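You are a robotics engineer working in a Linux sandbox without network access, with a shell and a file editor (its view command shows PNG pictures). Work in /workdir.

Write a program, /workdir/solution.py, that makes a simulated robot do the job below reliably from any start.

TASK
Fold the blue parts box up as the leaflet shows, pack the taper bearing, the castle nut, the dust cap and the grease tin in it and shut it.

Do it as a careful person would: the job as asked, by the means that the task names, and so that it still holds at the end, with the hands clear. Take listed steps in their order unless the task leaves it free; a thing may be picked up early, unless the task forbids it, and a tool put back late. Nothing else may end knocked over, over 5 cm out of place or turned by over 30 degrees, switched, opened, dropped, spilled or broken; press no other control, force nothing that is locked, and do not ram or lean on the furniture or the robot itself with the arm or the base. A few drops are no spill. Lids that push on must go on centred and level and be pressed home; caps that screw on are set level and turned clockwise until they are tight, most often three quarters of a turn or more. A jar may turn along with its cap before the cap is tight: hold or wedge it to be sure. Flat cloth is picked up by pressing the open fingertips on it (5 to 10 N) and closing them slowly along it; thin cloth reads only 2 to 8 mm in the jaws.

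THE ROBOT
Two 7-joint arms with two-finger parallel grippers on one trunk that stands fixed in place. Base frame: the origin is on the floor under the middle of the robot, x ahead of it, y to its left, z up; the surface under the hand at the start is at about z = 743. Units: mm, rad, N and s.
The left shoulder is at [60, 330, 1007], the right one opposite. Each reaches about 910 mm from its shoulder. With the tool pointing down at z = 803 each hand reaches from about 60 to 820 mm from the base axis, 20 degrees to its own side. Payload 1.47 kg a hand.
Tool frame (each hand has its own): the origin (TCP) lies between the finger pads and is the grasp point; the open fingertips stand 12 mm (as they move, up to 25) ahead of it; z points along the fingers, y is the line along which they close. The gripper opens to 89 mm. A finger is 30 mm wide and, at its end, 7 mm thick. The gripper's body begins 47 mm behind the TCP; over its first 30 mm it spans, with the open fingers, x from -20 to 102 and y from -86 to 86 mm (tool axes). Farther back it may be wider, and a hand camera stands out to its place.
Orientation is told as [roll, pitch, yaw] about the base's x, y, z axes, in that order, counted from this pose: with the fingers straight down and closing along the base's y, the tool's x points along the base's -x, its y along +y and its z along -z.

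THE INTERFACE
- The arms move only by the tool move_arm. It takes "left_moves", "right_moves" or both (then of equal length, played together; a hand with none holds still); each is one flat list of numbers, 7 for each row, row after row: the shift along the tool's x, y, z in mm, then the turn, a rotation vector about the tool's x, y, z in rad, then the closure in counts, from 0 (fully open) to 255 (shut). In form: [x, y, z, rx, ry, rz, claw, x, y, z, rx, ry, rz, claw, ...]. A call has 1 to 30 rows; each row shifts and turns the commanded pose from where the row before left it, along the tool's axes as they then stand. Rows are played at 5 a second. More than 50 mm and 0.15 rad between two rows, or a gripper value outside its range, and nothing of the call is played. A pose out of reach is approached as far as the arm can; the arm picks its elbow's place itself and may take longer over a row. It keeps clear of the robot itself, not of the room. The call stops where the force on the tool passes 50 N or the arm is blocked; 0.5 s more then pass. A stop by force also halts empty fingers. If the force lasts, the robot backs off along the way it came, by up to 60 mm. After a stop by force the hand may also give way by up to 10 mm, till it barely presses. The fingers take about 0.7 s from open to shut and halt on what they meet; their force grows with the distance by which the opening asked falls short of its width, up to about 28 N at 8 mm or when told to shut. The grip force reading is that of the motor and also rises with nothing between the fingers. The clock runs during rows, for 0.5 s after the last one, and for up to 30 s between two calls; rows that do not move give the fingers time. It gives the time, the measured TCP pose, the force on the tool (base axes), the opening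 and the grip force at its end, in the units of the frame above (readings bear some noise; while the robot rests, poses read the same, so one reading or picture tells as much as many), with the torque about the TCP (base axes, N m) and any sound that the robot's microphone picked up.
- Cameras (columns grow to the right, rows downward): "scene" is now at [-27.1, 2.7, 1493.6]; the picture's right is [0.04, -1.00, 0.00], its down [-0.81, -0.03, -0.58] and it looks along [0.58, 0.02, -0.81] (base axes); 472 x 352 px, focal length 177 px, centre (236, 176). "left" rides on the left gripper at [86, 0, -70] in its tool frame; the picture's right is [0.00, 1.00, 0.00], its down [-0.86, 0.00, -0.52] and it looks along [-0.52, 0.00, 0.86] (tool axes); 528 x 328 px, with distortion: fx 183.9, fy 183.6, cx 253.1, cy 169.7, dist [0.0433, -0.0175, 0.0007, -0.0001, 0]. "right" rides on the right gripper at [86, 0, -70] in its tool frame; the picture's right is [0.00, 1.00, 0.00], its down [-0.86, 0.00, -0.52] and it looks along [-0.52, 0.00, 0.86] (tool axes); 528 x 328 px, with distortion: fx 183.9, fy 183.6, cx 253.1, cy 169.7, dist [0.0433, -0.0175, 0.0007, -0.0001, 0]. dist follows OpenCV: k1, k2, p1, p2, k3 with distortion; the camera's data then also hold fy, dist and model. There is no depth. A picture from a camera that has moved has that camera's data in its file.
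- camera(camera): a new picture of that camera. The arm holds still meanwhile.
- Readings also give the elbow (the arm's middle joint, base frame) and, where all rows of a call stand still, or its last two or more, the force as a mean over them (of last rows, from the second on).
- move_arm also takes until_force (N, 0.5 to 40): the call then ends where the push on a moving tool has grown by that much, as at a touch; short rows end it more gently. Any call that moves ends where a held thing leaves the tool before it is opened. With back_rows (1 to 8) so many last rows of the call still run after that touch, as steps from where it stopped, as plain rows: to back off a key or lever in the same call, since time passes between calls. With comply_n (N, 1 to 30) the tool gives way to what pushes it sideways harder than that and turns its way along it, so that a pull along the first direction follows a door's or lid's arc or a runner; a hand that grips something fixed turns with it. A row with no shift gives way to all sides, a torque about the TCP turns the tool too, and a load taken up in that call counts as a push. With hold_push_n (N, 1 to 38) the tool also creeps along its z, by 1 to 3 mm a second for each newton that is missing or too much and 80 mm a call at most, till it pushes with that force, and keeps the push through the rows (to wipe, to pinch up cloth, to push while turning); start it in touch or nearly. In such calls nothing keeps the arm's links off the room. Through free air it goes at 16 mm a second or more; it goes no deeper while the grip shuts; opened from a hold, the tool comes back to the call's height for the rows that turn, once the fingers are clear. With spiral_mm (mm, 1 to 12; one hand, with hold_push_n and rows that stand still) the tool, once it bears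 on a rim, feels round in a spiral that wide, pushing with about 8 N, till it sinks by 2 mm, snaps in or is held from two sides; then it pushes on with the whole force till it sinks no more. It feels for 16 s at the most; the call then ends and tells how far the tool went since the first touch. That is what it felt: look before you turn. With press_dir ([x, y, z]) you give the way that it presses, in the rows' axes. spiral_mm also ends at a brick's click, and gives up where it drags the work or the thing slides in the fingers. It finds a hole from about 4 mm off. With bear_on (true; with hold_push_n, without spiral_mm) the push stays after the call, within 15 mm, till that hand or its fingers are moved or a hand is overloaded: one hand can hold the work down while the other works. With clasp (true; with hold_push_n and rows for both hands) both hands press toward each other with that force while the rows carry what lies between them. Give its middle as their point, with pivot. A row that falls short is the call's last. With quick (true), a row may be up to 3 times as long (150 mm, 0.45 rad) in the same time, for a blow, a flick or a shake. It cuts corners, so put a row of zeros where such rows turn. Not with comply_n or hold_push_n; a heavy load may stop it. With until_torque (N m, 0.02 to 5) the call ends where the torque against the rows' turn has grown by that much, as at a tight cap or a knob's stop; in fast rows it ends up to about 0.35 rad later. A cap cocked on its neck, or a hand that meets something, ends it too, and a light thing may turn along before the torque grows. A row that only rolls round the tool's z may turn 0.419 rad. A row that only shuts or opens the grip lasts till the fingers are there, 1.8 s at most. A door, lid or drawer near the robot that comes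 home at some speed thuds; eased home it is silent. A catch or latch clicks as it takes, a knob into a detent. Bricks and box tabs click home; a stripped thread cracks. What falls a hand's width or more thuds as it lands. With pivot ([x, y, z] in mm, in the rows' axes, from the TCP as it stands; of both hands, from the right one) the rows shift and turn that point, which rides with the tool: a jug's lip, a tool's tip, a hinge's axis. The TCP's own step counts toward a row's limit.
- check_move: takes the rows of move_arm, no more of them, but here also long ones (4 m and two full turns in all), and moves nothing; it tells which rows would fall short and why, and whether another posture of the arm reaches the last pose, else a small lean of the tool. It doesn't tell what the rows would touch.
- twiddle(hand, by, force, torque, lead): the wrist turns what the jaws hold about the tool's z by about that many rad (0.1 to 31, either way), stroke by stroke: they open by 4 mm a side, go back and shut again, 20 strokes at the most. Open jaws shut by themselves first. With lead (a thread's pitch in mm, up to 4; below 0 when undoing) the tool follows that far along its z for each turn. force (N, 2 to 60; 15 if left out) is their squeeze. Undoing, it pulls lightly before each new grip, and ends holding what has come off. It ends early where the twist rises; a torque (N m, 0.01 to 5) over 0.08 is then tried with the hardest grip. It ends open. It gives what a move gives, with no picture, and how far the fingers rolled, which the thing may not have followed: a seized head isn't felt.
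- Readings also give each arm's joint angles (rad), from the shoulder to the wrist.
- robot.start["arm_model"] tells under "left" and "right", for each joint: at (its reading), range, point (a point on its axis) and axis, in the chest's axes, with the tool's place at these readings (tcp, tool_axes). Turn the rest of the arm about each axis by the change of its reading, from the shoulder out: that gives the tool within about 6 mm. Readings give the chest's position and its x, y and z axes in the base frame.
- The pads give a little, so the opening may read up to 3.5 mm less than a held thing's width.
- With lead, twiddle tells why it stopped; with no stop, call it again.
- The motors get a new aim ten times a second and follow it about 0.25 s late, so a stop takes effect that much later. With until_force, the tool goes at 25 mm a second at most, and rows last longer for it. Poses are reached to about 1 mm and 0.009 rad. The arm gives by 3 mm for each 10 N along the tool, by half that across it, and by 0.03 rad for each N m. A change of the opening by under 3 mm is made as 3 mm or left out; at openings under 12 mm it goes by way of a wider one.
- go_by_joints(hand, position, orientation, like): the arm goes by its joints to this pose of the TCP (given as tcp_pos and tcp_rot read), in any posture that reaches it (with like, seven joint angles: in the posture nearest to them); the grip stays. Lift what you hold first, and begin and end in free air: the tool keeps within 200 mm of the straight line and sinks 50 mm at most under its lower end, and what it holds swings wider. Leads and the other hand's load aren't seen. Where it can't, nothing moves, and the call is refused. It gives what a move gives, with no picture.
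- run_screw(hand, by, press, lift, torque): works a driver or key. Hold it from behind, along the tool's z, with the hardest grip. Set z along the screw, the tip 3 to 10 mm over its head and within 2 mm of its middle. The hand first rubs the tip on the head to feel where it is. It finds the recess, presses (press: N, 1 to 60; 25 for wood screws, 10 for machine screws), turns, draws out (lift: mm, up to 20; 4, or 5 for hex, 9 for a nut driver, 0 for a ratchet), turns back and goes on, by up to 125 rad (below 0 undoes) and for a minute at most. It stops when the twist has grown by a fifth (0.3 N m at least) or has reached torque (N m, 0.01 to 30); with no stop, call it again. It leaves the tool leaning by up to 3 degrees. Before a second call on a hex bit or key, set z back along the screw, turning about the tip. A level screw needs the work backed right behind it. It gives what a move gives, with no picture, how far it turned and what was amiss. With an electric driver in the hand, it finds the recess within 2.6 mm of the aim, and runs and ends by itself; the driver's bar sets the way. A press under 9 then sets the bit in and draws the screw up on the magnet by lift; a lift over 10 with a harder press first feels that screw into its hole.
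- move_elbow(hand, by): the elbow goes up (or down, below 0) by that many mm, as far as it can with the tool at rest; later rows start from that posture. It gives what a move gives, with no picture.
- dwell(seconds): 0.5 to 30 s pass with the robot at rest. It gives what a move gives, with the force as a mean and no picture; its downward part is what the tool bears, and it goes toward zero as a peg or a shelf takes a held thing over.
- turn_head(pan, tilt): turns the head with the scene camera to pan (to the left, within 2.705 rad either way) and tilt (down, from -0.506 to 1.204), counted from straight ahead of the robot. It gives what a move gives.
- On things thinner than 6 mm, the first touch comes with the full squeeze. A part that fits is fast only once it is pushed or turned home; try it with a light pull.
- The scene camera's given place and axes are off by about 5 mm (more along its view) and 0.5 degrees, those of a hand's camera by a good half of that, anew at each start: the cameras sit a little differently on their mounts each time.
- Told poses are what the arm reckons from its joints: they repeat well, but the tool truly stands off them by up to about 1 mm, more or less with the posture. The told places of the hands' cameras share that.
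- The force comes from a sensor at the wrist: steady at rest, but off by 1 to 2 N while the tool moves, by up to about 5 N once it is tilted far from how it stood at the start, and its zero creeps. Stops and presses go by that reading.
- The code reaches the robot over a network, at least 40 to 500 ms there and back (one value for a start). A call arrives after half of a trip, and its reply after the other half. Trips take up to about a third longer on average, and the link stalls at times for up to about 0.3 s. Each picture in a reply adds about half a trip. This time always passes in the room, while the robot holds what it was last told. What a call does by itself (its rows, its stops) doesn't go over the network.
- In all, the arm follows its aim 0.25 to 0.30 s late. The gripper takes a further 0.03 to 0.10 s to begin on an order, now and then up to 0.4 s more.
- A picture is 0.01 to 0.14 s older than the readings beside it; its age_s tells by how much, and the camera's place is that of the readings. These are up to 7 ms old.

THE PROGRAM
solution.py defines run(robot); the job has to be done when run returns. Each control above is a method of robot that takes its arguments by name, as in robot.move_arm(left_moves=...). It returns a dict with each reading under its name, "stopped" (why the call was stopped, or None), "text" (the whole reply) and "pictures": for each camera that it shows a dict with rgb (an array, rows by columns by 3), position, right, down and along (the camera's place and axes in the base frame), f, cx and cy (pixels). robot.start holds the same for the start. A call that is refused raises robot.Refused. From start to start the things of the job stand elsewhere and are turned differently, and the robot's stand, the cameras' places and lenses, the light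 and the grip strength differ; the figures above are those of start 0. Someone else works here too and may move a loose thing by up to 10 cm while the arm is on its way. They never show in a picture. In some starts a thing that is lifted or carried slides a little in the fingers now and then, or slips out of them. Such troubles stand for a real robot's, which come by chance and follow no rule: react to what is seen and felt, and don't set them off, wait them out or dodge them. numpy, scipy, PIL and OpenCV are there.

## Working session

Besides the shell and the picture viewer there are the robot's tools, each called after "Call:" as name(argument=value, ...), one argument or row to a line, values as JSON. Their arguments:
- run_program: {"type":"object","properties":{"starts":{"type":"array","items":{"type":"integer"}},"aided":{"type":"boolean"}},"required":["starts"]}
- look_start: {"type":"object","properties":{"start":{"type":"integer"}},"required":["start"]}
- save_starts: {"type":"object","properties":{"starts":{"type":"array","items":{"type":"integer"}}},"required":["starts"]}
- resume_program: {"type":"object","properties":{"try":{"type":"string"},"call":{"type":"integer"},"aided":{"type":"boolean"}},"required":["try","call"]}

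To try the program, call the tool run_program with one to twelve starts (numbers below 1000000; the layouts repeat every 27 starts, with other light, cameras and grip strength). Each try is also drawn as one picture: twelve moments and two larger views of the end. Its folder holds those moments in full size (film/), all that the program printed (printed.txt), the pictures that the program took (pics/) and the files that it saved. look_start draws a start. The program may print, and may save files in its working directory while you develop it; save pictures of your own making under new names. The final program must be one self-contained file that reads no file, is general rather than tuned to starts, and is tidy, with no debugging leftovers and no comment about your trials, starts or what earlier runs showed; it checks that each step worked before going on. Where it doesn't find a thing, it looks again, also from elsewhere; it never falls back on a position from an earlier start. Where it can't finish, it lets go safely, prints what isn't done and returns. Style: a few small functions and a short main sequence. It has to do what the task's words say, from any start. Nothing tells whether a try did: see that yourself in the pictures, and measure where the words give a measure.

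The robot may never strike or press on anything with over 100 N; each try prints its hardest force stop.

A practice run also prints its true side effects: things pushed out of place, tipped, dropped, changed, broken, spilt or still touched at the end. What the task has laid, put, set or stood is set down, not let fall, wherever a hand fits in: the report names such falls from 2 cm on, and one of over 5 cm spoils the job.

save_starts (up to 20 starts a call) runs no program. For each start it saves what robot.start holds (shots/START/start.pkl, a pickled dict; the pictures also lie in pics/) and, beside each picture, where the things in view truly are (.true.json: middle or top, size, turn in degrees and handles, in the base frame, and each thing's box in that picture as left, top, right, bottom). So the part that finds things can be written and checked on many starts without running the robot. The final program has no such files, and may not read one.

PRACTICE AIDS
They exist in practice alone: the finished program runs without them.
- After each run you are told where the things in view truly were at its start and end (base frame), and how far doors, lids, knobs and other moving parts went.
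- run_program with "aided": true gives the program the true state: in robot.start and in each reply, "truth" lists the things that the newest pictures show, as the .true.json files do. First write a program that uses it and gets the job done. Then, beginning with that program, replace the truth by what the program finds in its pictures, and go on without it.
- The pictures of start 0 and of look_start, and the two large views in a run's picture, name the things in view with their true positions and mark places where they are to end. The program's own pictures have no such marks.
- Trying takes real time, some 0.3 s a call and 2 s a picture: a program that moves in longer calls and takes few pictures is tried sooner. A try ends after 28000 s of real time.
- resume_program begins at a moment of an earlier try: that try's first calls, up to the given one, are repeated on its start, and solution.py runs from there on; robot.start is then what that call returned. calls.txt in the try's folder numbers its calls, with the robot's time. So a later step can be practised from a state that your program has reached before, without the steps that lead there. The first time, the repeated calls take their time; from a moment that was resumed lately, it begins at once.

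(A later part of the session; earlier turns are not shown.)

```bash
cd /workdir && ls . dev src runs | head -150 && wc -l src/* && cat dev/B dev/S
```

```text
.:
dev
pics
runs
shots
solution.py
src
start0

dev:
B
L
LL
M
S
all_scene.png
base0.py
e1.py
e10.py
e11.py
e12.py
e13.py
e14.py
e15.py
e16.py
e2.py
e3.py
e4.py
e5.py
e6.py
e7.py
e8.py
e9.py
fitc.py
geo.py
grip.png
kin.py
lay.py
lay0.png
lay1.png
leaf0.png
leaf1.png
lib.py
lid.py
m.png
maps.pkl
o0.png
o1.png
o2.png
omean.png
poses.pkl
s0_left.png
s0_right.png
s0_scene.png
s1.py
shim.py
t1.py
t2.py
t3.py
t4.py
t5.py
things.pkl
tray.py
vis.py

runs:
003_start0
004_start6
005_start6
006_start6
007_start6
008_start6
009_start6
010_start6
011_start6
012_start6
013_start6
014_start6
015_start6
016_start6
017_start6
018_start6
019_start6
020_start6
021_start6
022_start6
023_start6
024_start6
025_start6
026_start6
027_start6
028_start6
029_start6
030_start6
031_start6
032_start6
033_start6
034_start6
035_start6
036_start6
037_start6
038_start6
039_start6
040_start1
040_start10
040_start12
040_start19
040_start2
040_start20
040_start26
040_start36
040_start43
040_start49
040_start5
040_start52
043_start20
043_start26
043_start33
043_start5

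src:
a_model.py
b_vision.py
c_table.py
d_bot.py
e_room.py
f_fold.py
  108 src/a_model.py
  134 src/b_vision.py
  105 src/c_table.py
  173 src/d_bot.py
  245 src/e_room.py
  440 src/f_fold.py
 1205 total
#!/usr/bin/env python3
# build: B final | B [last] | B first last rundir
import sys,glob
a=sys.argv[1:]; s=''.join(open(f).read() for f in sorted(glob.glob('/workdir/src/*.py')))
if a!=['final']:
    first,last,call,saved='find_box',(a[0] if len(a)==1 else 'shut_lid'),0,''
    if len(a)==3:
        first,last=a[:2]; call,saved=open(f'/workdir/runs/{a[2]}/{first}.txt').read().split(); print('resume',a[2],call)
    s+=f'\nFIRST,LAST,CALL,SAVED={first!r},{last!r},{call},{saved!r}\n'+open('/workdir/dev/shim.py').read()
compile(s,'solution.py','exec'); open('/workdir/solution.py','w').write(s); print(s.count('\n'),'lines')
#!/bin/bash
# summary of all tries of the last (or given) batch, without the per-call lines
cd /workdir; n=${1:-$(ls runs | tail -1 | cut -c1-3)}
for d in runs/${n}*; do echo "== $d"; grep -v '^ \.' $d/log.txt | grep -E "${2:-.}" | cut -c1-200; grep OFF $d/log.txt | cut -c1-150 | head -6; done
```

```bash
cd /workdir && cat src/a_model.py src/b_vision.py
```

```text
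"""Folds the blue parts box, packs the four parts in it and shuts it.

Places are given in the box's own frame, in mm: u to the right, v from the front wall toward
the lid, w up from the table, with the origin under the middle of the box's floor.
Angles are in degrees. A side is LEFT or RIGHT and also names the hand that works there.
"""
from collections import defaultdict, namedtuple
from functools import wraps
from itertools import product

import cv2
import numpy as np
from scipy import ndimage
from scipy.optimize import least_squares
from scipy.spatial.transform import Rotation

LEFT, RIGHT = -1, 1
FRONT, BACK = -1, 1
HAND = {LEFT: "left", RIGHT: "right"}
U, V, W = np.eye(3)


class Failed(Exception):
    """A step did not work."""


def vec(*xs):
    return np.array(xs, float)


def cos_sin(angle):
    return np.cos(np.radians(angle)), np.sin(np.radians(angle))


def turn(axis, angle):
    return cv2.Rodrigues(np.radians(angle) * np.asarray(axis, float))[0]


# ---------------------------------------------------------------- the blank

CARD = 3.0          # thickness
HALF_U = 106.5      # creases of the side walls
HALF_V = 71.5       # creases of the front and the back wall
EAR_V = 68.1        # creases of the ears, and middle of the doubled front wall
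WALL = 43.1         # height of a wall over its crease
LID = 133.0         # from the lid's crease to the tuck's
WING_U = 102.6      # creases of the lid's wings
MIDDLE = 48 * V     # of the flat blank


def mirrored(half):
    return half + [(-u, v) for u, v in half[::-1]]


def make_panels():
    """Panel -> (parent, point on its crease, direction away from the crease, flat outline)."""
    panels = {
        "floor": (None, (0, 0), V, mirrored([(106.5, -71.5), (106.5, 71.5)])),
        "front": ("floor", (0, -71.5), -V, mirrored([(108, -114.5), (108, -71.5)])),
        "rim": ("front", (0, -114.5), -V, mirrored([(104, -121.3), (104, -114.5)])),
        "inner": ("rim", (0, -121.3), -V,
                  mirrored([(42, -163), (45, -166), (74, -166), (77, -163), (101.5, -163), (104, -121.3)])),
        "back": ("floor", (0, 71.5), V, mirrored([(108, 71.5), (108, 114.6)])),
        "lid": ("back", (0, 114.6), V, mirrored([(102.6, 114.6), (102.6, 247.6)])),
        "tuck": ("lid", (0, 247.6), V, mirrored([(99, 247.6), (85, 285.5)])),
    }
    for s in HAND:
        def own(outline):
            return [(s * u, v) for u, v in outline][::s]

        panels["side", s] = ("floor", (s * HALF_U, 0), s * U,
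                             own([(106.5, -69), (149.7, -69), (149.7, 69), (106.5, 69)]))
        panels["ear", s, FRONT] = (("side", s), (0, -EAR_V), -V,
                                   own([(110, -68), (110, -124), (138, -124), (148.5, -102), (148.5, -68)]))
        panels["ear", s, BACK] = (("side", s), (0, EAR_V), V,
                                  own([(148.5, 68), (148.5, 99), (138, 119), (110, 119), (110, 68)]))
        panels["wing", s] = ("lid", (s * WING_U, 0), s * U,
                             own([(102.6, 122), (112, 128), (125, 142), (135, 158), (138, 175),
                                  (138, 227), (102.6, 241)]))
    return panels


PANELS = make_panels()


def place_panels(state):
    """Rotation and shift that take each flat panel into the base frame.

    A state holds the box's x, y, z and yaw, each panel's fold and each camera's mounting error."""
    placed = {None: box_frame(state)}
    for name, (parent, crease, out, _) in PANELS.items():
        R, t = placed[parent]
        folded = R @ turn(vec(out[1], -out[0], 0), state[name])
        placed[name] = folded, t + (R - folded) @ vec(*crease, CARD / 2)
    return placed


def box_frame(state):
    return turn(W, state["yaw"]), vec(state["x"], state["y"], state["z"])


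def middle_of(state):
    return vec(state["x"], state["y"]) + (turn(W, state["yaw"]) @ MIDDLE)[:2]


def placed_at(middle, yaw):
    x, y = middle - (turn(W, yaw) @ MIDDLE)[:2]
    return dict(x=x, y=y, yaw=yaw)


# ---------------------------------------------------------------- seeing the box

def project(cam, state, points):
    """Pixels of base-frame points, allowing for the camera's mounting error (mm and degrees)."""
    error = vec(*(state[cam["name"], i] for i in range(6)))
    axes = np.array([cam["right"], cam["down"], cam["along"]])
    p = ((points - cam["position"]) @ axes.T - error[:3]) @ turn(error[3:], 1)
    depth = np.maximum(p[..., 2], 5)
    x, y = p[..., 0] / depth, p[..., 1] / depth
    k1, k2, p1, p2, k3 = cam.get("dist", np.zeros(5))
    r2 = np.minimum(x * x + y * y, 4)
    k = 1 + r2 * (k1 + r2 * (k2 + r2 * k3)) + 2 * (p1 * y + p2 * x)
    return np.stack([cam["cx"] + cam["f"] * (x * k + p2 * r2),
                     cam["cy"] + cam.get("fy", cam["f"]) * (y * k + p1 * r2)], -1) - 0.5


def sample(image, pixels):
    pixels = np.clip(pixels, -9, 9999).astype(np.float32)
    return cv2.remap(image, pixels[..., 0], pixels[..., 1], cv2.INTER_LINEAR)


def blueness(rgb):
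    """Well above 0 on the card, below 0 on the wooden table, near 0 on the robot."""
    rgb = rgb.astype(np.float32)
    return (rgb[..., 2] - rgb[..., 0]) / (rgb[..., 2] + rgb[..., 0] + 20)


def card_votes(cam):
    """1 where a pixel shows card, -1 where it shows table, 0 where it tells nothing."""
    blue = blueness(cam["rgb"])
    return (blue > 0.12).astype(np.float32) - (blue < -0.12)


def border(corners):
    """Four points on each edge of a polygon."""
    return np.vstack(np.linspace(corners, np.roll(corners, -1, 0), 4, endpoint=False, axis=1))


def faces(cam, state, placed):
    """For each panel: the flat corners of the face that is turned to the camera, and their pixels."""
    for name, (_, _, _, outline) in PANELS.items():
        R, t = placed[name]
        upper = (cam["position"] - t) @ R[:, 2] > CARD / 2
        corners = np.array([(u, v, CARD * upper) for u, v in outline])[::1 if upper else -1]
        yield name, corners, project(cam, state, border(corners) @ R.T + t)


def silhouette(cam, state):
    mask = np.zeros(cam["rgb"].shape[:2], np.float32)
    for _, _, pixels in faces(cam, state, place_panels(state)):
        cv2.fillPoly(mask, [np.round(pixels * 8).astype(np.int32)], 1, shift=3)
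    return mask


def search(views, state, choices):
    """The one of these changes to the state under which the model covers the card best."""
    votes = [card_votes(cam) for cam in views]
    scores = np.array([sum(np.vdot(silhouette(cam, state | change), vote) for cam, vote in zip(views, votes))
                       for change in choices])
    return choices[np.argmax(scores > scores.max() - 25)]


def match_edges(cam, state, reach):
    """Pairs points on the model's outline with the nearest step from blue to table colour.

    Returns a list of (panel, flat points, pixels found, normals)."""
    mask, placed = silhouette(cam, state), place_panels(state)
    rgb = cv2.GaussianBlur(cam["rgb"].astype(np.float32), (0, 0), 0.7)
    blue, level = blueness(rgb), rgb[..., 2] - rgb[..., 0]
    steps = np.arange(-reach - 2, reach + 2.1, 0.5)
    matches = []
    for name, corners, _ in faces(cam, state, placed):
        R, t = placed[name]
        points, ahead = [], []
        for a, b in zip(corners, np.roll(corners, -1, 0)):
            n = int(np.linalg.norm(b - a) / 6)
            points += [a + (b - a) * i / (n + 1) for i in range(1, n + 1)]
            ahead += [(b - a) / (n + 1)] * n
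        points = np.array(points)
        at = project(cam, state, points @ R.T + t)
        along = project(cam, state, (points + ahead) @ R.T + t) - at
        normal = along[:, ::-1] * (-1, 1) / (np.linalg.norm(along, axis=1, keepdims=True) + 1e-9)
        keep = sample(mask, at[:, None] + normal[:, None] * vec(2, 3.5, 5, 7)[:, None]).max(1) < 0.3
        keep &= ((at > 4) & (at < vec(*mask.shape[::-1]) - 5)).all(1)
        line = at[:, None] + normal[:, None] * steps[:, None]
        colour, height = sample(blue, line), sample(level, line)
        drop = (height[:, 2:-6] - height[:, 6:-2]).clip(0)
        valid = (colour[:, :-8] > 0.1) & (colour[:, 8:] < -0.04)
        best = (drop * valid * (1 - 0.3 * abs(steps[4:-4]) / reach)).argmax(1)
        weight = drop ** 2 * (abs(np.arange(drop.shape[1]) - best[:, None]) <= 4) + 1e-9
        found = at + normal * ((weight @ steps[4:-4]) / weight.sum(1))[:, None]
        keep &= valid.any(1)
        if keep.any():
            matches.append((name, points[keep], found[keep], normal[keep]))
    return matches


def edge_errors(views, matches, state):
    placed, errors = place_panels(state), [[]]
    for cam, own in zip(views, matches):
        if own:
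            points = np.vstack([p @ placed[name][0].T + placed[name][1] for name, p, _, _ in own])
            found, normal = (np.vstack([match[i] for match in own]) for i in (2, 3))
            errors.append(((project(cam, state, points) - found) * normal).sum(1))
    return np.concatenate(errors)


def refine(views, state, slack):
    """Fits the model's outline to the pictures; slack tells what may change, and by about how much.

    Returns the changes and the number of outline points that then fit."""
    def changed(x):
        return {key: state[key] + by * slack[key] for key, by in zip(slack, x)}

    def errors(x):
        return np.r_[edge_errors(views, matches, state | changed(x)), x]

    x = np.zeros(len(slack))
    for reach in (8, 4, 2):
        matches = [match_edges(cam, state | changed(x), reach) for cam in views]
        x = least_squares(errors, x, loss="cauchy", f_scale=reach / 3, ftol=1e-3).x
    return changed(x), (abs(edge_errors(views, matches, state | changed(x))) < 1.5).sum()


def follow(views, state):
    """Walks the model to where the box lies now."""
    size = 16
    while size >= 4:
        change = search(views, state, [{}] + [{key: state[key] + sign * size * unit} for sign in (-1, 1)
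                                              for key, unit in (("x", 1), ("y", 1), ("yaw", 0.4))])
        state.update(change)
        size /= 1 if change else 2
```

```bash
cd /workdir && cat src/c_table.py src/d_bot.py
```

```text
# ---------------------------------------------------------------- seeing the table

CELL = 2.5
CELLS = np.mgrid[150:1100:CELL, -850:850:CELL].transpose(1, 2, 0)   # x and y of a map of the table
PART_HEIGHT = 18
BLANK = [(104, -166), (150, -124), (150, 119), (138, 227), (85, 286)]    # right half of its outline


def grown(mask, radius):
    disc = cv2.getStructuringElement(cv2.MORPH_ELLIPSE, (2 * round(radius / CELL) + 1,) * 2)
    return cv2.dilate(mask.astype(np.uint8), disc) > 0


def opened(mask, radius):
    return grown(~grown(~mask, radius), radius)


def largest(mask):
    labels, _ = ndimage.label(mask)
    return mask & (labels == np.bincount(labels[mask], minlength=1).argmax())


def distances(point):
    return np.linalg.norm(CELLS - point[:2], axis=2)


def laid(half, state):
    """Base-frame corners of a shape that is given by its right half in the box's frame."""
    return np.array(mirrored(half)) @ turn(W, state["yaw"])[:2, :2].T + (state["x"], state["y"])


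def covered(half, *states):
    """The cells under such a shape, with the box in any of these states."""
    return np.any([hull(laid(half, state)) for state in states], 0)


def hull(points):
    corners = cv2.convexHull(np.round((points - CELLS[0, 0]) / CELL)[:, ::-1].astype(np.int32))
    return cv2.fillConvexPoly(np.zeros(CELLS.shape[:2], np.uint8), corners, 1) > 0


def value_at(chart, points):
    index = np.round((np.asarray(points)[..., :2] - CELLS[0, 0]) / CELL).astype(int)
    index = index.clip(0, np.array(chart.shape) - 1)
    return chart[index[..., 0], index[..., 1]]


def from_above(cam, state, height):
    points = np.dstack([CELLS, np.full(CELLS.shape[:2], state["z"] + height)])
    return sample(cam["rgb"], project(cam, state, points)).astype(np.float32)


def bare(cam, state, height):
    """The cells at which the picture shows nothing but wood or the box."""
    rgb = from_above(cam, state, height)
    r, g, b = np.log(rgb + 5).transpose(2, 0, 1)
    colour = np.dstack([(r - g) / 0.08, (b - g) / 0.13, g / 0.7])
    brown = (blueness(rgb) < -0.12) & (distances((600, 0)) < 600)
    wood = np.linalg.norm(colour - np.median(colour[brown], axis=0), axis=2) < 1 if brown.any() else brown
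    model = from_above(dict(cam, rgb=silhouette(cam, state)), state, height) > 0.5
    return wood | grown(grown(model, 12) & (blueness(rgb) > 0.1), 5)


def find_blank(views, state):
    """Puts the flat model on the largest patch of card; tells whether there is one."""
    patch = largest(opened(sum(blueness(from_above(cam, state, CARD)) > 0.15 for cam in views) > 1, 10))
    if patch.sum() * CELL ** 2 < 40000:
        return False
    state.update(search(views, state, [placed_at(CELLS[patch].mean(0), yaw) for yaw in range(-270, 90, 8)]))
    follow(views, state)
    return True


def map_table(views, state):
    """Two maps, in mm: how far each cell lies inside the table, and how far from the leaflet's stand."""
    from_head, *from_hands = (bare(cam, state, 0) for cam in views)
    top = largest(opened(ndimage.binary_fill_holes(~opened(~(from_head & np.any(from_hands, 0)), 8)), 40))
    top = hull(cv2.boxPoints(cv2.minAreaRect(np.float32(CELLS[top & ~grown(covered(BLANK, state), 15)]))))
    pale = blueness(from_above(views[0], state, 0)) > -0.16
    stand = largest(opened(top & ~from_head & pale, 15) & (CELLS[..., 0] > 550))
    stand = hull(CELLS[stand]) if stand.any() else CELLS[..., 0] > 1090
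    return tuple(CELL * ndimage.distance_transform_edt(mask) for mask in (top, ~stand))


def roundness(cam, state):
    """How well a disc of a part's size stands out against wood or card, for each cell."""
    things = (~opened(bare(cam, state, PART_HEIGHT / 2), 4)).astype(np.float32)
    distance, scores = np.hypot(*np.mgrid[-45:46:CELL, -45:46:CELL]), []
    for radius in (15, 19, 24, 28, 32):
        body, around = abs(distance - radius + 7) < 7, abs(distance - radius - 7) < 5
        scores.append(cv2.filter2D(things, -1, body / body.sum() - around / around.sum()))
    return np.max(scores, 0)


def find_parts(views, state, where):
    """The middles of the parts that lie in these cells, the clearest first; two views have to agree."""
    scores = np.sort([ndimage.maximum_filter(roundness(cam, state), 4 if views[1:] else 1) for cam in views], 0)
    score, parts = scores[-2:][0] * where, []
    while score.max() > 0.62:
        close = distances(CELLS[np.unravel_index(score.argmax(), score.shape)]) < 32
        parts.append(vec(*CELLS[close & (score > score.max() - 0.1)].mean(0), state["z"]))
        score[close] = 0
    return parts


# ---------------------------------------------------------------- moving

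OUTWARD = {LEFT: 180, RIGHT: 0}     # bearings of a hand's camera
INWARD = {LEFT: 0, RIGHT: 180}
AHEAD = 90
OPEN = 88.9
JOINT_GIVE = vec(2, 0.85, 0.5, 1.3, 3.5, 0.9, 1) * 1e-6     # rad per N mm
WRIST_GIVE = vec(0.24, 0.24, 0.29)                          # mm per N

# A waypoint: the point between the fingertips, the tool's axes, the opening, and mm a row.
At = namedtuple("At", "tip axes gap step", defaults=(None, None, 40))


def tool(bearing, lean_u=0, lean_v=0):
    """Axes of a tool that points down, its camera at that bearing, its top leaning toward u and v."""
    return turn(vec(-lean_v, lean_u, 0), 1) @ turn(W, bearing) @ np.diag([1.0, -1, -1])


def tip_length(gap):
    return np.interp(gap, [0, 20, 40, 60, 75, 89], [24.1, 25, 23.8, 20.8, 17, 11.8])


def shoulder(side):
    return vec(60, -330 * side, 1007)


def away(side, point):
    """Bearing of a base-frame point from that shoulder; the wrist turns 170 either way from it."""
    x, y = point[:2] - shoulder(side)[:2]
    return np.degrees(np.arctan2(y, x))


def stretch(side, at):
    """How much of its length the arm needs for a base-frame waypoint."""
    x, y, z = at.tip - 271 * at.axes[:, 2] - shoulder(side)
    return np.hypot(np.hypot(x, y) - 76, z) / 649


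def swung(at, centre, axis, angle):
    R = turn(axis, angle)
    return at._replace(tip=centre + R @ (at.tip - centre), axes=R @ at.axes)


class Bot:
    """The robot, moved by its fingertips in the box's frame, and what it knows of its work."""

    def __init__(self, robot):
        self.robot, self.reply = robot, robot.start
        self.state = defaultdict(float, yaw=-90, z=743)
        self.aims = {side: (*self.tcp(side), self.gap(side)) for side in HAND}
        self.on_table = self.off_stand = None
        self.clicks = 0

    def reading(self, side, name):
        return np.array(self.reply[f"{HAND[side]}_{name}"], float)

    def gap(self, side):
        return float(self.reading(side, "opening"))

    def tcp(self, side):
        axes = Rotation.from_euler("xyz", self.reading(side, "tcp_rot")).as_matrix() @ tool(180)
        return self.reading(side, "tcp_pos"), axes

    def local(self, point):
        R, t = box_frame(self.state)
        return R.T @ (point - t)

    def from_base(self, at):
        return at._replace(tip=self.local(at.tip), axes=box_frame(self.state)[0].T @ at.axes)

    def tip(self, side):
        position, axes = self.tcp(side)
        return self.local(position + axes[:, 2] * tip_length(self.gap(side)))

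    def aim(self, side):
        position, axes, gap = self.aims[side]
        return self.from_base(At(position + axes[:, 2] * tip_length(gap), axes))

    def force(self, side):
        return box_frame(self.state)[0].T @ self.reading(side, "ft_force")

    def give(self, side, push):
        """How far beyond a contact the aim has to lie for the fingertip to push with that force."""
        arm = self.robot.start["arm_model"][HAND[side]]
        R, t, points, axes = box_frame(self.state)[0].T, np.zeros(3), [], []
        for point, axis, by in zip(arm["point"], arm["axis"], self.reading(side, "joint angles") - arm["at"]):
            points.append(R @ point + t)
            axes.append(R @ axis)
            R = R @ turn(axis, np.degrees(by))
            t = points[-1] - R @ point
        jacobian = np.cross(axes, R @ (arm["tcp"] + 24 * np.array(arm["tool_axes"][2])) + t - points)
        return jacobian.T @ (JOINT_GIVE * (jacobian @ push)) + WRIST_GIVE * push

    def rows(self, side, path):
        """The rows of move_arm for these waypoints."""
        R, t = box_frame(self.state)
        position, axes, gap = self.aims[side]
        rows = []
        for at in path:
            start, goal = position + axes[:, 2] * tip_length(gap), R @ at.tip + t
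            spin = np.zeros(3) if at.axes is None else Rotation.from_matrix(axes.T @ R @ at.axes).as_rotvec()
            n = 1 + int(max(np.linalg.norm(goal - start) / at.step, np.linalg.norm(spin) / 0.14) - 1e-6)
            gaps = np.linspace(gap, gap if at.gap is None else at.gap, n + 1)
            for tip, gap in zip(np.linspace(start, goal, n + 1)[1:], gaps[1:]):
                turned = axes @ turn(spin, np.degrees(1 / n))
                shift = tip - turned[:, 2] * tip_length(gap) - position
                rows.append([*axes.T @ shift, *spin / n, np.clip(255 * (1 - gap / OPEN), 0, 255)])
                position, axes = position + shift, turned
        self.aims[side] = position, axes, gap
        return rows

    def move(self, paths, **options):
        """Plays a path for each hand named; tells whether they ran to their ends."""
        rows = {side: self.rows(side, path) for side, path in paths.items()}
        length = max(map(len, rows.values()))
        for own in rows.values():
            own += [[0] * 6 + own[-1][6:]] * (length - len(own))
        for first in range(0, length, 30):
            moves = {f"{HAND[side]}_moves": np.ravel(own[first:first + 30]).tolist() for side, own in rows.items()}
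            self.reply = self.robot.move_arm(**moves, **options)
            self.clicks += self.reply["text"].count("click")
            if self.reply["stopped"]:
                break
        for side in paths:
            if self.reply["stopped"]:
                self.settle(side, 1)
            elif np.linalg.norm(self.force(side)) < 2:
                self.settle(side, 0.3)
        if "passed its limit" in (self.reply["stopped"] or ""):
            raise Failed("a hand ran into something")
        return not self.reply["stopped"]

    def settle(self, side, share):
        """Draws the reckoned aim toward the measured pose."""
        (position, axes, gap), (true_position, true_axes) = self.aims[side], self.tcp(side)
        spin = Rotation.from_matrix(true_axes @ axes.T).as_rotvec()
        self.aims[side] = position + share * (true_position - position), turn(spin, np.degrees(share)) @ axes, gap

    def go(self, side, *path, **options):
        return self.move({side: path}, **options)

    def touch(self, side, tip, force=3, step=1.5):
        """Creeps toward that point; tells whether the hand met something."""
        return not self.go(side, At(tip, step=step), until_force=force)

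    def grip(self, side, gap=0):
        self.go(side, At(self.aim(side).tip, gap=gap))
        return self.gap(side)

    def rise(self, side, height, gap=None):
        u, v, w = self.aim(side).tip
        self.go(side, At(vec(u, v, max(w, height)), gap=gap, step=25))

    def wait(self, seconds):
        self.reply = self.robot.dwell(seconds=seconds)

    def jump(self, side, at):
        """Goes through free air by the joints, to the posture with the elbow up."""
        R, t = box_frame(self.state)
        axes, gap = R @ at.axes, self.aims[side][2]
        position = R @ at.tip + t - axes[:, 2] * tip_length(gap)
        bearing = np.radians(away(side, position))
        roll = (side * (bearing - np.arctan2(-axes[1, 0], -axes[0, 0]))) % (2 * np.pi) - np.pi
        self.reply = self.robot.go_by_joints(
            hand=HAND[side], position=position.tolist(),
            orientation=Rotation.from_matrix(axes @ tool(180)).as_euler("xyz").tolist(),
            like=vec(side * bearing, 0, 0, 1.7, 0, 1.2, np.clip(roll, -3, 3)).tolist())
        self.aims[side] = position, axes, gap

    def pictures(self, *names):
        return [dict(self.robot.camera(camera=name)["pictures"][name], name=name) for name in names]
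```

```bash
cd /workdir && cat src/e_room.py dev/shim.py
```

```text
def retried(step):
    """Runs a step until it tells that it worked, three times at the most."""
    @wraps(step)
    def run_step(bot, *args):
        if not any(step(bot, *args) for _ in range(3)):
            raise Failed(f"could not {step.__name__.replace('_', ' ')}")
    return run_step


# ---------------------------------------------------------------- looking

def mounts(*names):
    return {(name, i): (6 if name == "scene" else 3) / (1 if i < 3 else 10) for name in names for i in range(6)}


def rest(bot, *sides):
    """Takes empty hands up and to their own sides, from where their cameras see the box."""
    for side in sides:
        bot.rise(side, 150)
        bot.jump(side, At(vec(190 * side, -30, 190), tool(OUTWARD[side], 10 * side)))
    bot.move({side: [At(bot.aim(side).tip, gap=OPEN)] for side in sides})


def survey(bot, attempt=0):
    """Pictures of the whole table, with the arms aside; each attempt looks from another place."""
    x, y = [(430, 470), (500, 330), (370, 560)][attempt % 3]
    for side in HAND:
        bot.rise(side, 300 if bot.off_stand is None else 200, OPEN)
        bot.jump(side, bot.from_base(At(vec(x, -y * side, 1030), tool(-90 * side, 0, -8 * side))))
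    return bot.pictures("scene", "left", "right")


def fit_box(views, state, folds):
    """Fits the box's place and these folds; tells whether enough of its outline was found."""
    for _ in range(2):
        for name, expected in folds.items():
            angles = sorted(range(min(expected, 0), 121, 6), key=lambda angle: abs(angle - expected))
            state.update(search(views, state, [{name: angle} for angle in [expected] + angles]))
        follow(views, state)
    changes, fitting = refine(views, state, dict(x=6, y=6, yaw=3) | dict.fromkeys(folds, 4))
    state.update(changes)
    return fitting > 30


def look(bot, folds=None):
    """Finds the box again. Folds are given as expected and returned as seen."""
    folds = folds or {}
    bot.state.update(folds)
    views = bot.pictures("left", "right")
    if not (fit_box(views, bot.state, folds) or fit_box(views + bot.pictures("scene"), bot.state, folds)):
        raise Failed("lost sight of the box")
    return [bot.state[name] for name in folds]


def press_blank(bot, side, bearing):
    """Sets the open fingertips down on the middle of the flat blank."""
    axes = tool(bearing - bot.state["yaw"])
    bot.go(side, At(MIDDLE + 110 * W, axes, 75), At(MIDDLE + 25 * W, step=20))
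    return bot.touch(side, MIDDLE - 20 * W)


def find_box(bot):
    """Finds the blank, feels the table's height on it and maps the table."""
    bot.reply = bot.robot.turn_head(pan=0, tilt=0.95)
    if not any(find_blank(survey(bot, attempt), bot.state) for attempt in range(3)):
        raise Failed("found no blue blank")
    side = LEFT if bot.state["y"] > 0 else RIGHT
    if not press_blank(bot, side, away(side, middle_of(bot.state))):
        raise Failed("felt no table")
    bot.state["z"] += bot.tip(side)[2] - CARD
    views = survey(bot)
    views += survey(bot, 1)[1:]
    if not find_blank(views, bot.state):
        raise Failed("lost sight of the blank")
    bot.state.update(refine(views, bot.state, dict(x=10, y=10, yaw=4) | mounts("scene", "left", "right"))[0])
    bot.on_table, bot.off_stand = map_table(views, bot.state)


@retried
def calibrate_cameras(bot):
    """Finds how the hand cameras sit on their mounts, from views of the blank all round."""
    before, views = middle_of(bot.state), []
    for side in HAND:
        for bearing in (OUTWARD[side], AHEAD, INWARD[side]):
            bot.go(side, At(vec(45 * side, -10, 130), tool(bearing), OPEN))
            views += bot.pictures(HAND[side])
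        bot.go(side, At(vec(120 * side, -20, 160), tool(AHEAD)))
        rest(bot, side)
    look(bot)
    if np.linalg.norm(middle_of(bot.state) - before) > 8:
        return False
    bot.state.update(refine(views, bot.state, dict(x=6, y=6, yaw=3) | mounts("left", "right"))[0])
    return True


# ---------------------------------------------------------------- handling the parts

def loose_parts(bot, count):
    """Where the parts lie that are not in the box; looks from more places till that many are seen."""
    views = []
    for attempt in range(3):
        views += survey(bot, attempt)[bool(attempt):]
        fit_box(views, bot.state, {})
        tray = covered([(110, -75), (110, 75)], bot.state) & (bot.state["front"] > 45)
        parts = find_parts(views, bot.state, (bot.on_table > 5) & (bot.off_stand > 15) & ~tray)
        if len(parts) >= count:
            return parts[:count]
    raise Failed("did not find all the parts")


def plan_grasp(bot, part, others):
    """The hand, and its base-frame waypoint, that takes a part with the most room and the least lean."""
    def cost(side, bearing, lean):
        at = waypoint(side, bearing, lean)
        x, y, z = at.axes.T
        fingers = [part + 46 * y, part - 46 * y]
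        body = [part + a * x + b * y - 70 * z for a, b in ((110, 45), (110, -45), (0, 90), (0, -90))]
        crowding = sum(max(0, 50 - np.linalg.norm(finger - other)) for finger in fingers for other in others)
        crowding += 8 * value_at(box, fingers).sum() + (15 - value_at(bot.off_stand, body)).clip(0).sum()
        return crowding + lean / 2 + abs(bearing) / 30 + 5 * stretch(side, at) + 900 * max(0, stretch(side, at) - 0.94)

    def waypoint(side, bearing, lean):
        return At(part + 5 * W, turn(W, away(side, part) + bearing) @ tool(0, -lean))

    box = grown(covered(BLANK, bot.state), 5)
    best = min(product(HAND, range(-90, 91, 15), range(0, 41, 5)), key=lambda choice: cost(*choice))
    return best[0], waypoint(*best)


def pick_up(bot, part, others):
    """Takes a part after a close look and lifts it a little; returns the hand, or None if it missed."""
    side, grasp = plan_grasp(bot, part, others)
    at = bot.from_base(grasp)
    back = -at.axes[:, 2]
    bot.go(side, At(at.tip + 150 * back, at.axes, OPEN), At(at.tip + 90 * back))
    seen = find_parts(bot.pictures(HAND[side]), bot.state, distances(part) < 30)
    if not seen:
        return None
    tip = bot.local(seen[0]) + 5 * W
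    bot.go(side, At(tip + 32 * W, gap=76, step=20))
    if bot.touch(side, tip, 5, 4) and bot.tip(side)[2] > 9:
        return None
    bot.grip(side)
    bot.go(side, At(tip + 24 * W, step=8))
    return side if holds_part(bot, side) else None


def holds_part(bot, side):
    return not bot.reply["stopped"] and 20 < bot.gap(side) < 60


def set_down(bot, side, height):
    """Lowers the held part till it stands on a surface at about that height, and leaves it there."""
    u, v, _ = bot.aim(side).tip
    bot.touch(side, vec(u, v, height), 3, 3)
    gap = max(bot.gap(side), 30) + 9
    bot.go(side, *[At(bot.aim(side).tip + W, gap=gap)] * 3, At(vec(u, v, 70), step=15))


def park(bot, part, others, taken):
    """Moves a part to the nearest free place that is easy to reach."""
    side = pick_up(bot, part, others)
    if side:
        free = ~grown(taken, 15) & (bot.on_table > 60) & (bot.off_stand > 125)
        free &= (abs(distances(shoulder(side)) - 470) < 170) & (side * (bot.state["y"] - CELLS[..., 1]) > 0)
        for other in others:
            free &= distances(other) > 90
        place = vec(*CELLS[free][distances(part)[free].argmin()], part[2]) if free.any() else part
        axes = turn(W, away(side, place) - away(side, part)) @ bot.aim(side).axes
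        bot.go(side, At(bot.local(place) + 29 * W, axes, step=20))
        set_down(bot, side, 0)


# ---------------------------------------------------------------- making room

WORK_AREA = [(120, -195), (195, -100), (195, 180), (100, 295)]   # the blank, and the fingers around it


def best_place(bot, start, front):
    """The handiest place to which the box slides clear of the stand, with table under it out to v = front."""
    origins, best = CELLS[80:220:2, 220:460:3].reshape(-1, 1, 2), []
    x, y = origins[:, 0].T
    for yaw in range(-120, -59, 3):
        turned, spin = dict(x=0, y=0, yaw=yaw), (yaw - start["yaw"] + 180) % 360 - 180
        lack = (15 - value_at(bot.on_table, origins + laid([(50, front)], turned)).min(1)).clip(0)
        for share in (0.25, 0.5, 0.75, 1):
            outline = border(laid(BLANK, placed_at(middle_of(start), start["yaw"] + share * spin)))
            outline = outline + share * (origins + middle_of(turned) - middle_of(start))
            lack = lack + (5 + 20 * share - value_at(bot.off_stand, outline).min(1)).clip(0)
        lack += (25 - value_at(bot.off_stand, origins + border(laid([(320, 120)], turned))).min(1)).clip(0)
        cost = ((x - 510) / 40) ** 2 + (y / 60) ** 2 + ((yaw + 90) / 10) ** 2 + 5 * lack
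        best.append((cost.min(), x[cost.argmin()], y[cost.argmin()], yaw))
    return dict(zip(("x", "y", "yaw"), min(best)[1:]))


def way_to(start, goal):
    """Places of the box from start to goal."""
    spin = (goal["yaw"] - start["yaw"] + 180) % 360 - 180
    shift = middle_of(goal) - middle_of(start)
    shares = np.linspace(0, 1, 1 + int(max(abs(spin) / 3, np.linalg.norm(shift) / 8)))
    return [placed_at(middle_of(start) + share * shift, start["yaw"] + share * spin) for share in shares]


def slide(bot, side, way, **options):
    """Takes the box along these places with the hand that holds it."""
    at = bot.aim(side)
    frames = [box_frame(bot.state | place) for place in way]
    bot.go(side, *[bot.from_base(At(R @ at.tip + t, R @ at.axes)) for R, t in frames], **options)
    bot.state.update(way[-1])


def clear_away(bot, taken):
    """Parks the parts that lie in these cells or are hard to reach."""
    far = np.min([distances(shoulder(side)) for side in HAND], 0) > 660
    taken = grown(taken, 35) | far | (bot.off_stand < 100)
    for _ in range(9):
        parts = loose_parts(bot, 4)
        in_the_way = [part for part in parts if value_at(taken, part)]
        if not in_the_way:
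            return
        part = min(in_the_way, key=lambda place: place[0])
        park(bot, part, [other for other in parts if other is not part], taken)
    raise Failed("could not move the parts out of the way")


def make_room(bot):
    """Moves the parts aside and slides the blank to where both hands can work on it."""
    goal = best_place(bot, bot.state, -185)
    later = way_to(goal, best_place(bot, goal, -100))
    clear_away(bot, grown(covered(BLANK, *way_to(bot.state, goal)), 10) | covered(WORK_AREA, *later))
    for _ in range(8):
        way = way_to(bot.state, goal)[:28]
        if len(way) < 2:
            break
        side = LEFT if way[0]["y"] + way[-1]["y"] > 0 else RIGHT
        press_blank(bot, side, away(side, middle_of(bot.state)) - (way[-1]["yaw"] - way[0]["yaw"]) / 2)
        slide(bot, side, way, hold_push_n=6)
        bot.rise(side, 30)
        fit_box(survey(bot, 1), bot.state, {})
    if len(way_to(bot.state, goal)) > 3:
        raise Failed("could not slide the blank into place")
    rest(bot, LEFT, RIGHT)
    calibrate_cameras(bot)


# ======== dev shim
import pickle, sys, time, traceback, zlib, base64
np.set_printoptions(precision=1,suppress=True,linewidth=200)
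_log=open('log.txt','w'); _T={}; _fresh=[]; _views=open('views.pkl','wb')
def log(*a): print(*a,file=_log,flush=True)
AB={'front':'front wall','rim':'wall top','inner':'inner wall','back':'back wall','lid':'lid','tuck':'lid flap'}
for _s in HAND:
    AB['side',_s]=HAND[_s]+' side'; AB['wing',_s]=HAND[_s]+' lid wing'; AB['ear',_s,-1]=HAND[_s]+' front ear'; AB['ear',_s,1]=HAND[_s]+' back ear'
ab=lambda n:''.join(w[0] for w in n.split()).upper() if ' ' in n else n
def _ang(): return ' '.join(f"{ab(n)}={_T[n]['now']:.0f}" for n in sorted(_fresh) if 'now' in _T[n] and abs(_T[n]['now']-_last.get(n,0))>1.5 and not _last.update({n:_T[n]['now']}))
_last={}
def _err(b):
    if '' not in _T: return ''
    t=_T['']; return f"err {b.local(np.array(t['centre']))[:2]} {(t['yaw']-b.state['yaw']+180)%360-180:.1f}"
class Spy:
    def __init__(s,r): s.r=r; s.start=r.start; s.Refused=r.Refused; s.n=CALL; s.bot=None
    def __getattr__(s,k):
        def call(**kw):
            r=getattr(s.r,k)(**kw); s.n+=1; _fresh[:]=[]
            for t in r.get('truth') or []:
                n=t['name'].replace('blue parts box','').strip(); _T[n]=t; _fresh.append(n)
            if k!='camera':
                b=s.bot; old=b.reply; b.reply=r
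                st=[f for f in traceback.extract_stack()[:-1] if f.name not in('move','go','touch','grip','wait','rise','jump','<genexpr>')][-1]
                hs=[h for h in HAND if HAND[h]+'_moves' in kw or kw.get('hand')==HAND[h]]
                log(f" .{s.n} {r['time']:.0f}s {st.name}:{st.lineno}",*[f"{HAND[h][0]} {b.tip(h)} F{b.force(h).round()} g{b.gap(h)}"+(f" OFF{b.tip(h)-b.aim(h).tip}" if k=='move_arm' and not r['stopped'] and np.linalg.norm(b.tip(h)-b.aim(h).tip)>4+1.2*np.linalg.norm(b.force(h)) else '') for h in hs],_ang()); b.reply=old
                for l in r['text'].split('\n'):
                    if not l.startswith(('left_','right_','time','chest','head','taken','left joints allow','right joints allow','truth','stops so far')): 'changed by as much' in l or log('   >>',s.n,st.name,l[:200])
            return r
        return call
def _wrap(name,f):
    g=globals()[name]
    def w(*a,**k):
        r=g(*a,**k); f(r,*a); return r
    w.__name__=name; globals()[name]=w
_fit=fit_box
def fit_box(views,state,folds):
    pickle.dump((_spy.n,views,dict(state),folds,{n:_T[n] for n in _T}),_views); _views.flush()
    r=_fit(views,state,folds); who=[f.name for f in traceback.extract_stack()[:-1] if f.name!='look'][-1]
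    log(f"fit {_spy.n} {who} n={_n[0]}",_err(_spy.bot),*[f"{ab(AB[k])} {state[k]:.0f}/{_T.get(AB[k],{}).get('now',np.nan):.0f}" for k in folds]); return r
_n=[0]
_wrap('refine',lambda r,*a:_n.__setitem__(0,r[1]))
_wrap('best_place',lambda r,*a:log('place',[int(x) for x in r.values()]))
_wrap('find_parts',lambda r,*a:log('parts',*[f"{p[:2].round()}"+min([(d:=np.linalg.norm(p[:2]-_T[n]['centre'][:2]),f"{n[-3:]}{d:.0f}") for n in('taper bearing','castle nut','dust cap','grease tin') if n in _T]+[(999,'')])[1] for p in r]))
_init=Bot.__init__
def _new(s,r):
    if 'left_tcp_pos' not in r.start: r.start=dict(r.start,**r.r.dwell(seconds=0.5)); r.n+=1
    _init(s,r); r.bot=s
    if SAVED:
        d=pickle.loads(zlib.decompress(base64.b64decode(SAVED))); r.start=dict(r.start,arm_model=d.pop('arm')); s.__dict__.update(d)
Bot.__init__=_new
STEPS=['find_box','make_room','fold_tray','fold_back_ears','raise_lid','fold_lid_flaps','pack','shut_lid']
def _step(name):
    g=globals()[name]
    def w(b):
        if not STEPS.index(FIRST)<=STEPS.index(name)<=STEPS.index(LAST): return
        d={k:(v.clip(0,255).astype(np.uint8).astype(np.int16) if k in('on_table','off_stand') and v is not None else v) for k,v in b.__dict__.items() if k not in('robot','reply')}; d['arm']=_spy.start['arm_model']
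        open(name+'.txt','w').write(f"{_spy.n} "+base64.b64encode(zlib.compress(pickle.dumps(d))).decode())
        log('STEP',name,'call',_spy.n,'t',b.reply['time'],'cpu',round(time.process_time()))
        try: g(b)
        except Exception as e:
            log('FAILED',repr(e),[f"{f.name}:{f.lineno}" for f in traceback.extract_tb(e.__traceback__)][1:]); b.pictures('scene','left','right'); raise
    w.__name__=name; globals()[name]=w
for _k in STEPS: _step(_k)
_run=run
def run(robot):
    global _spy
    _spy=Spy(robot); _run(_spy); log('END',_spy.n,_spy.bot.reply['time'])
```

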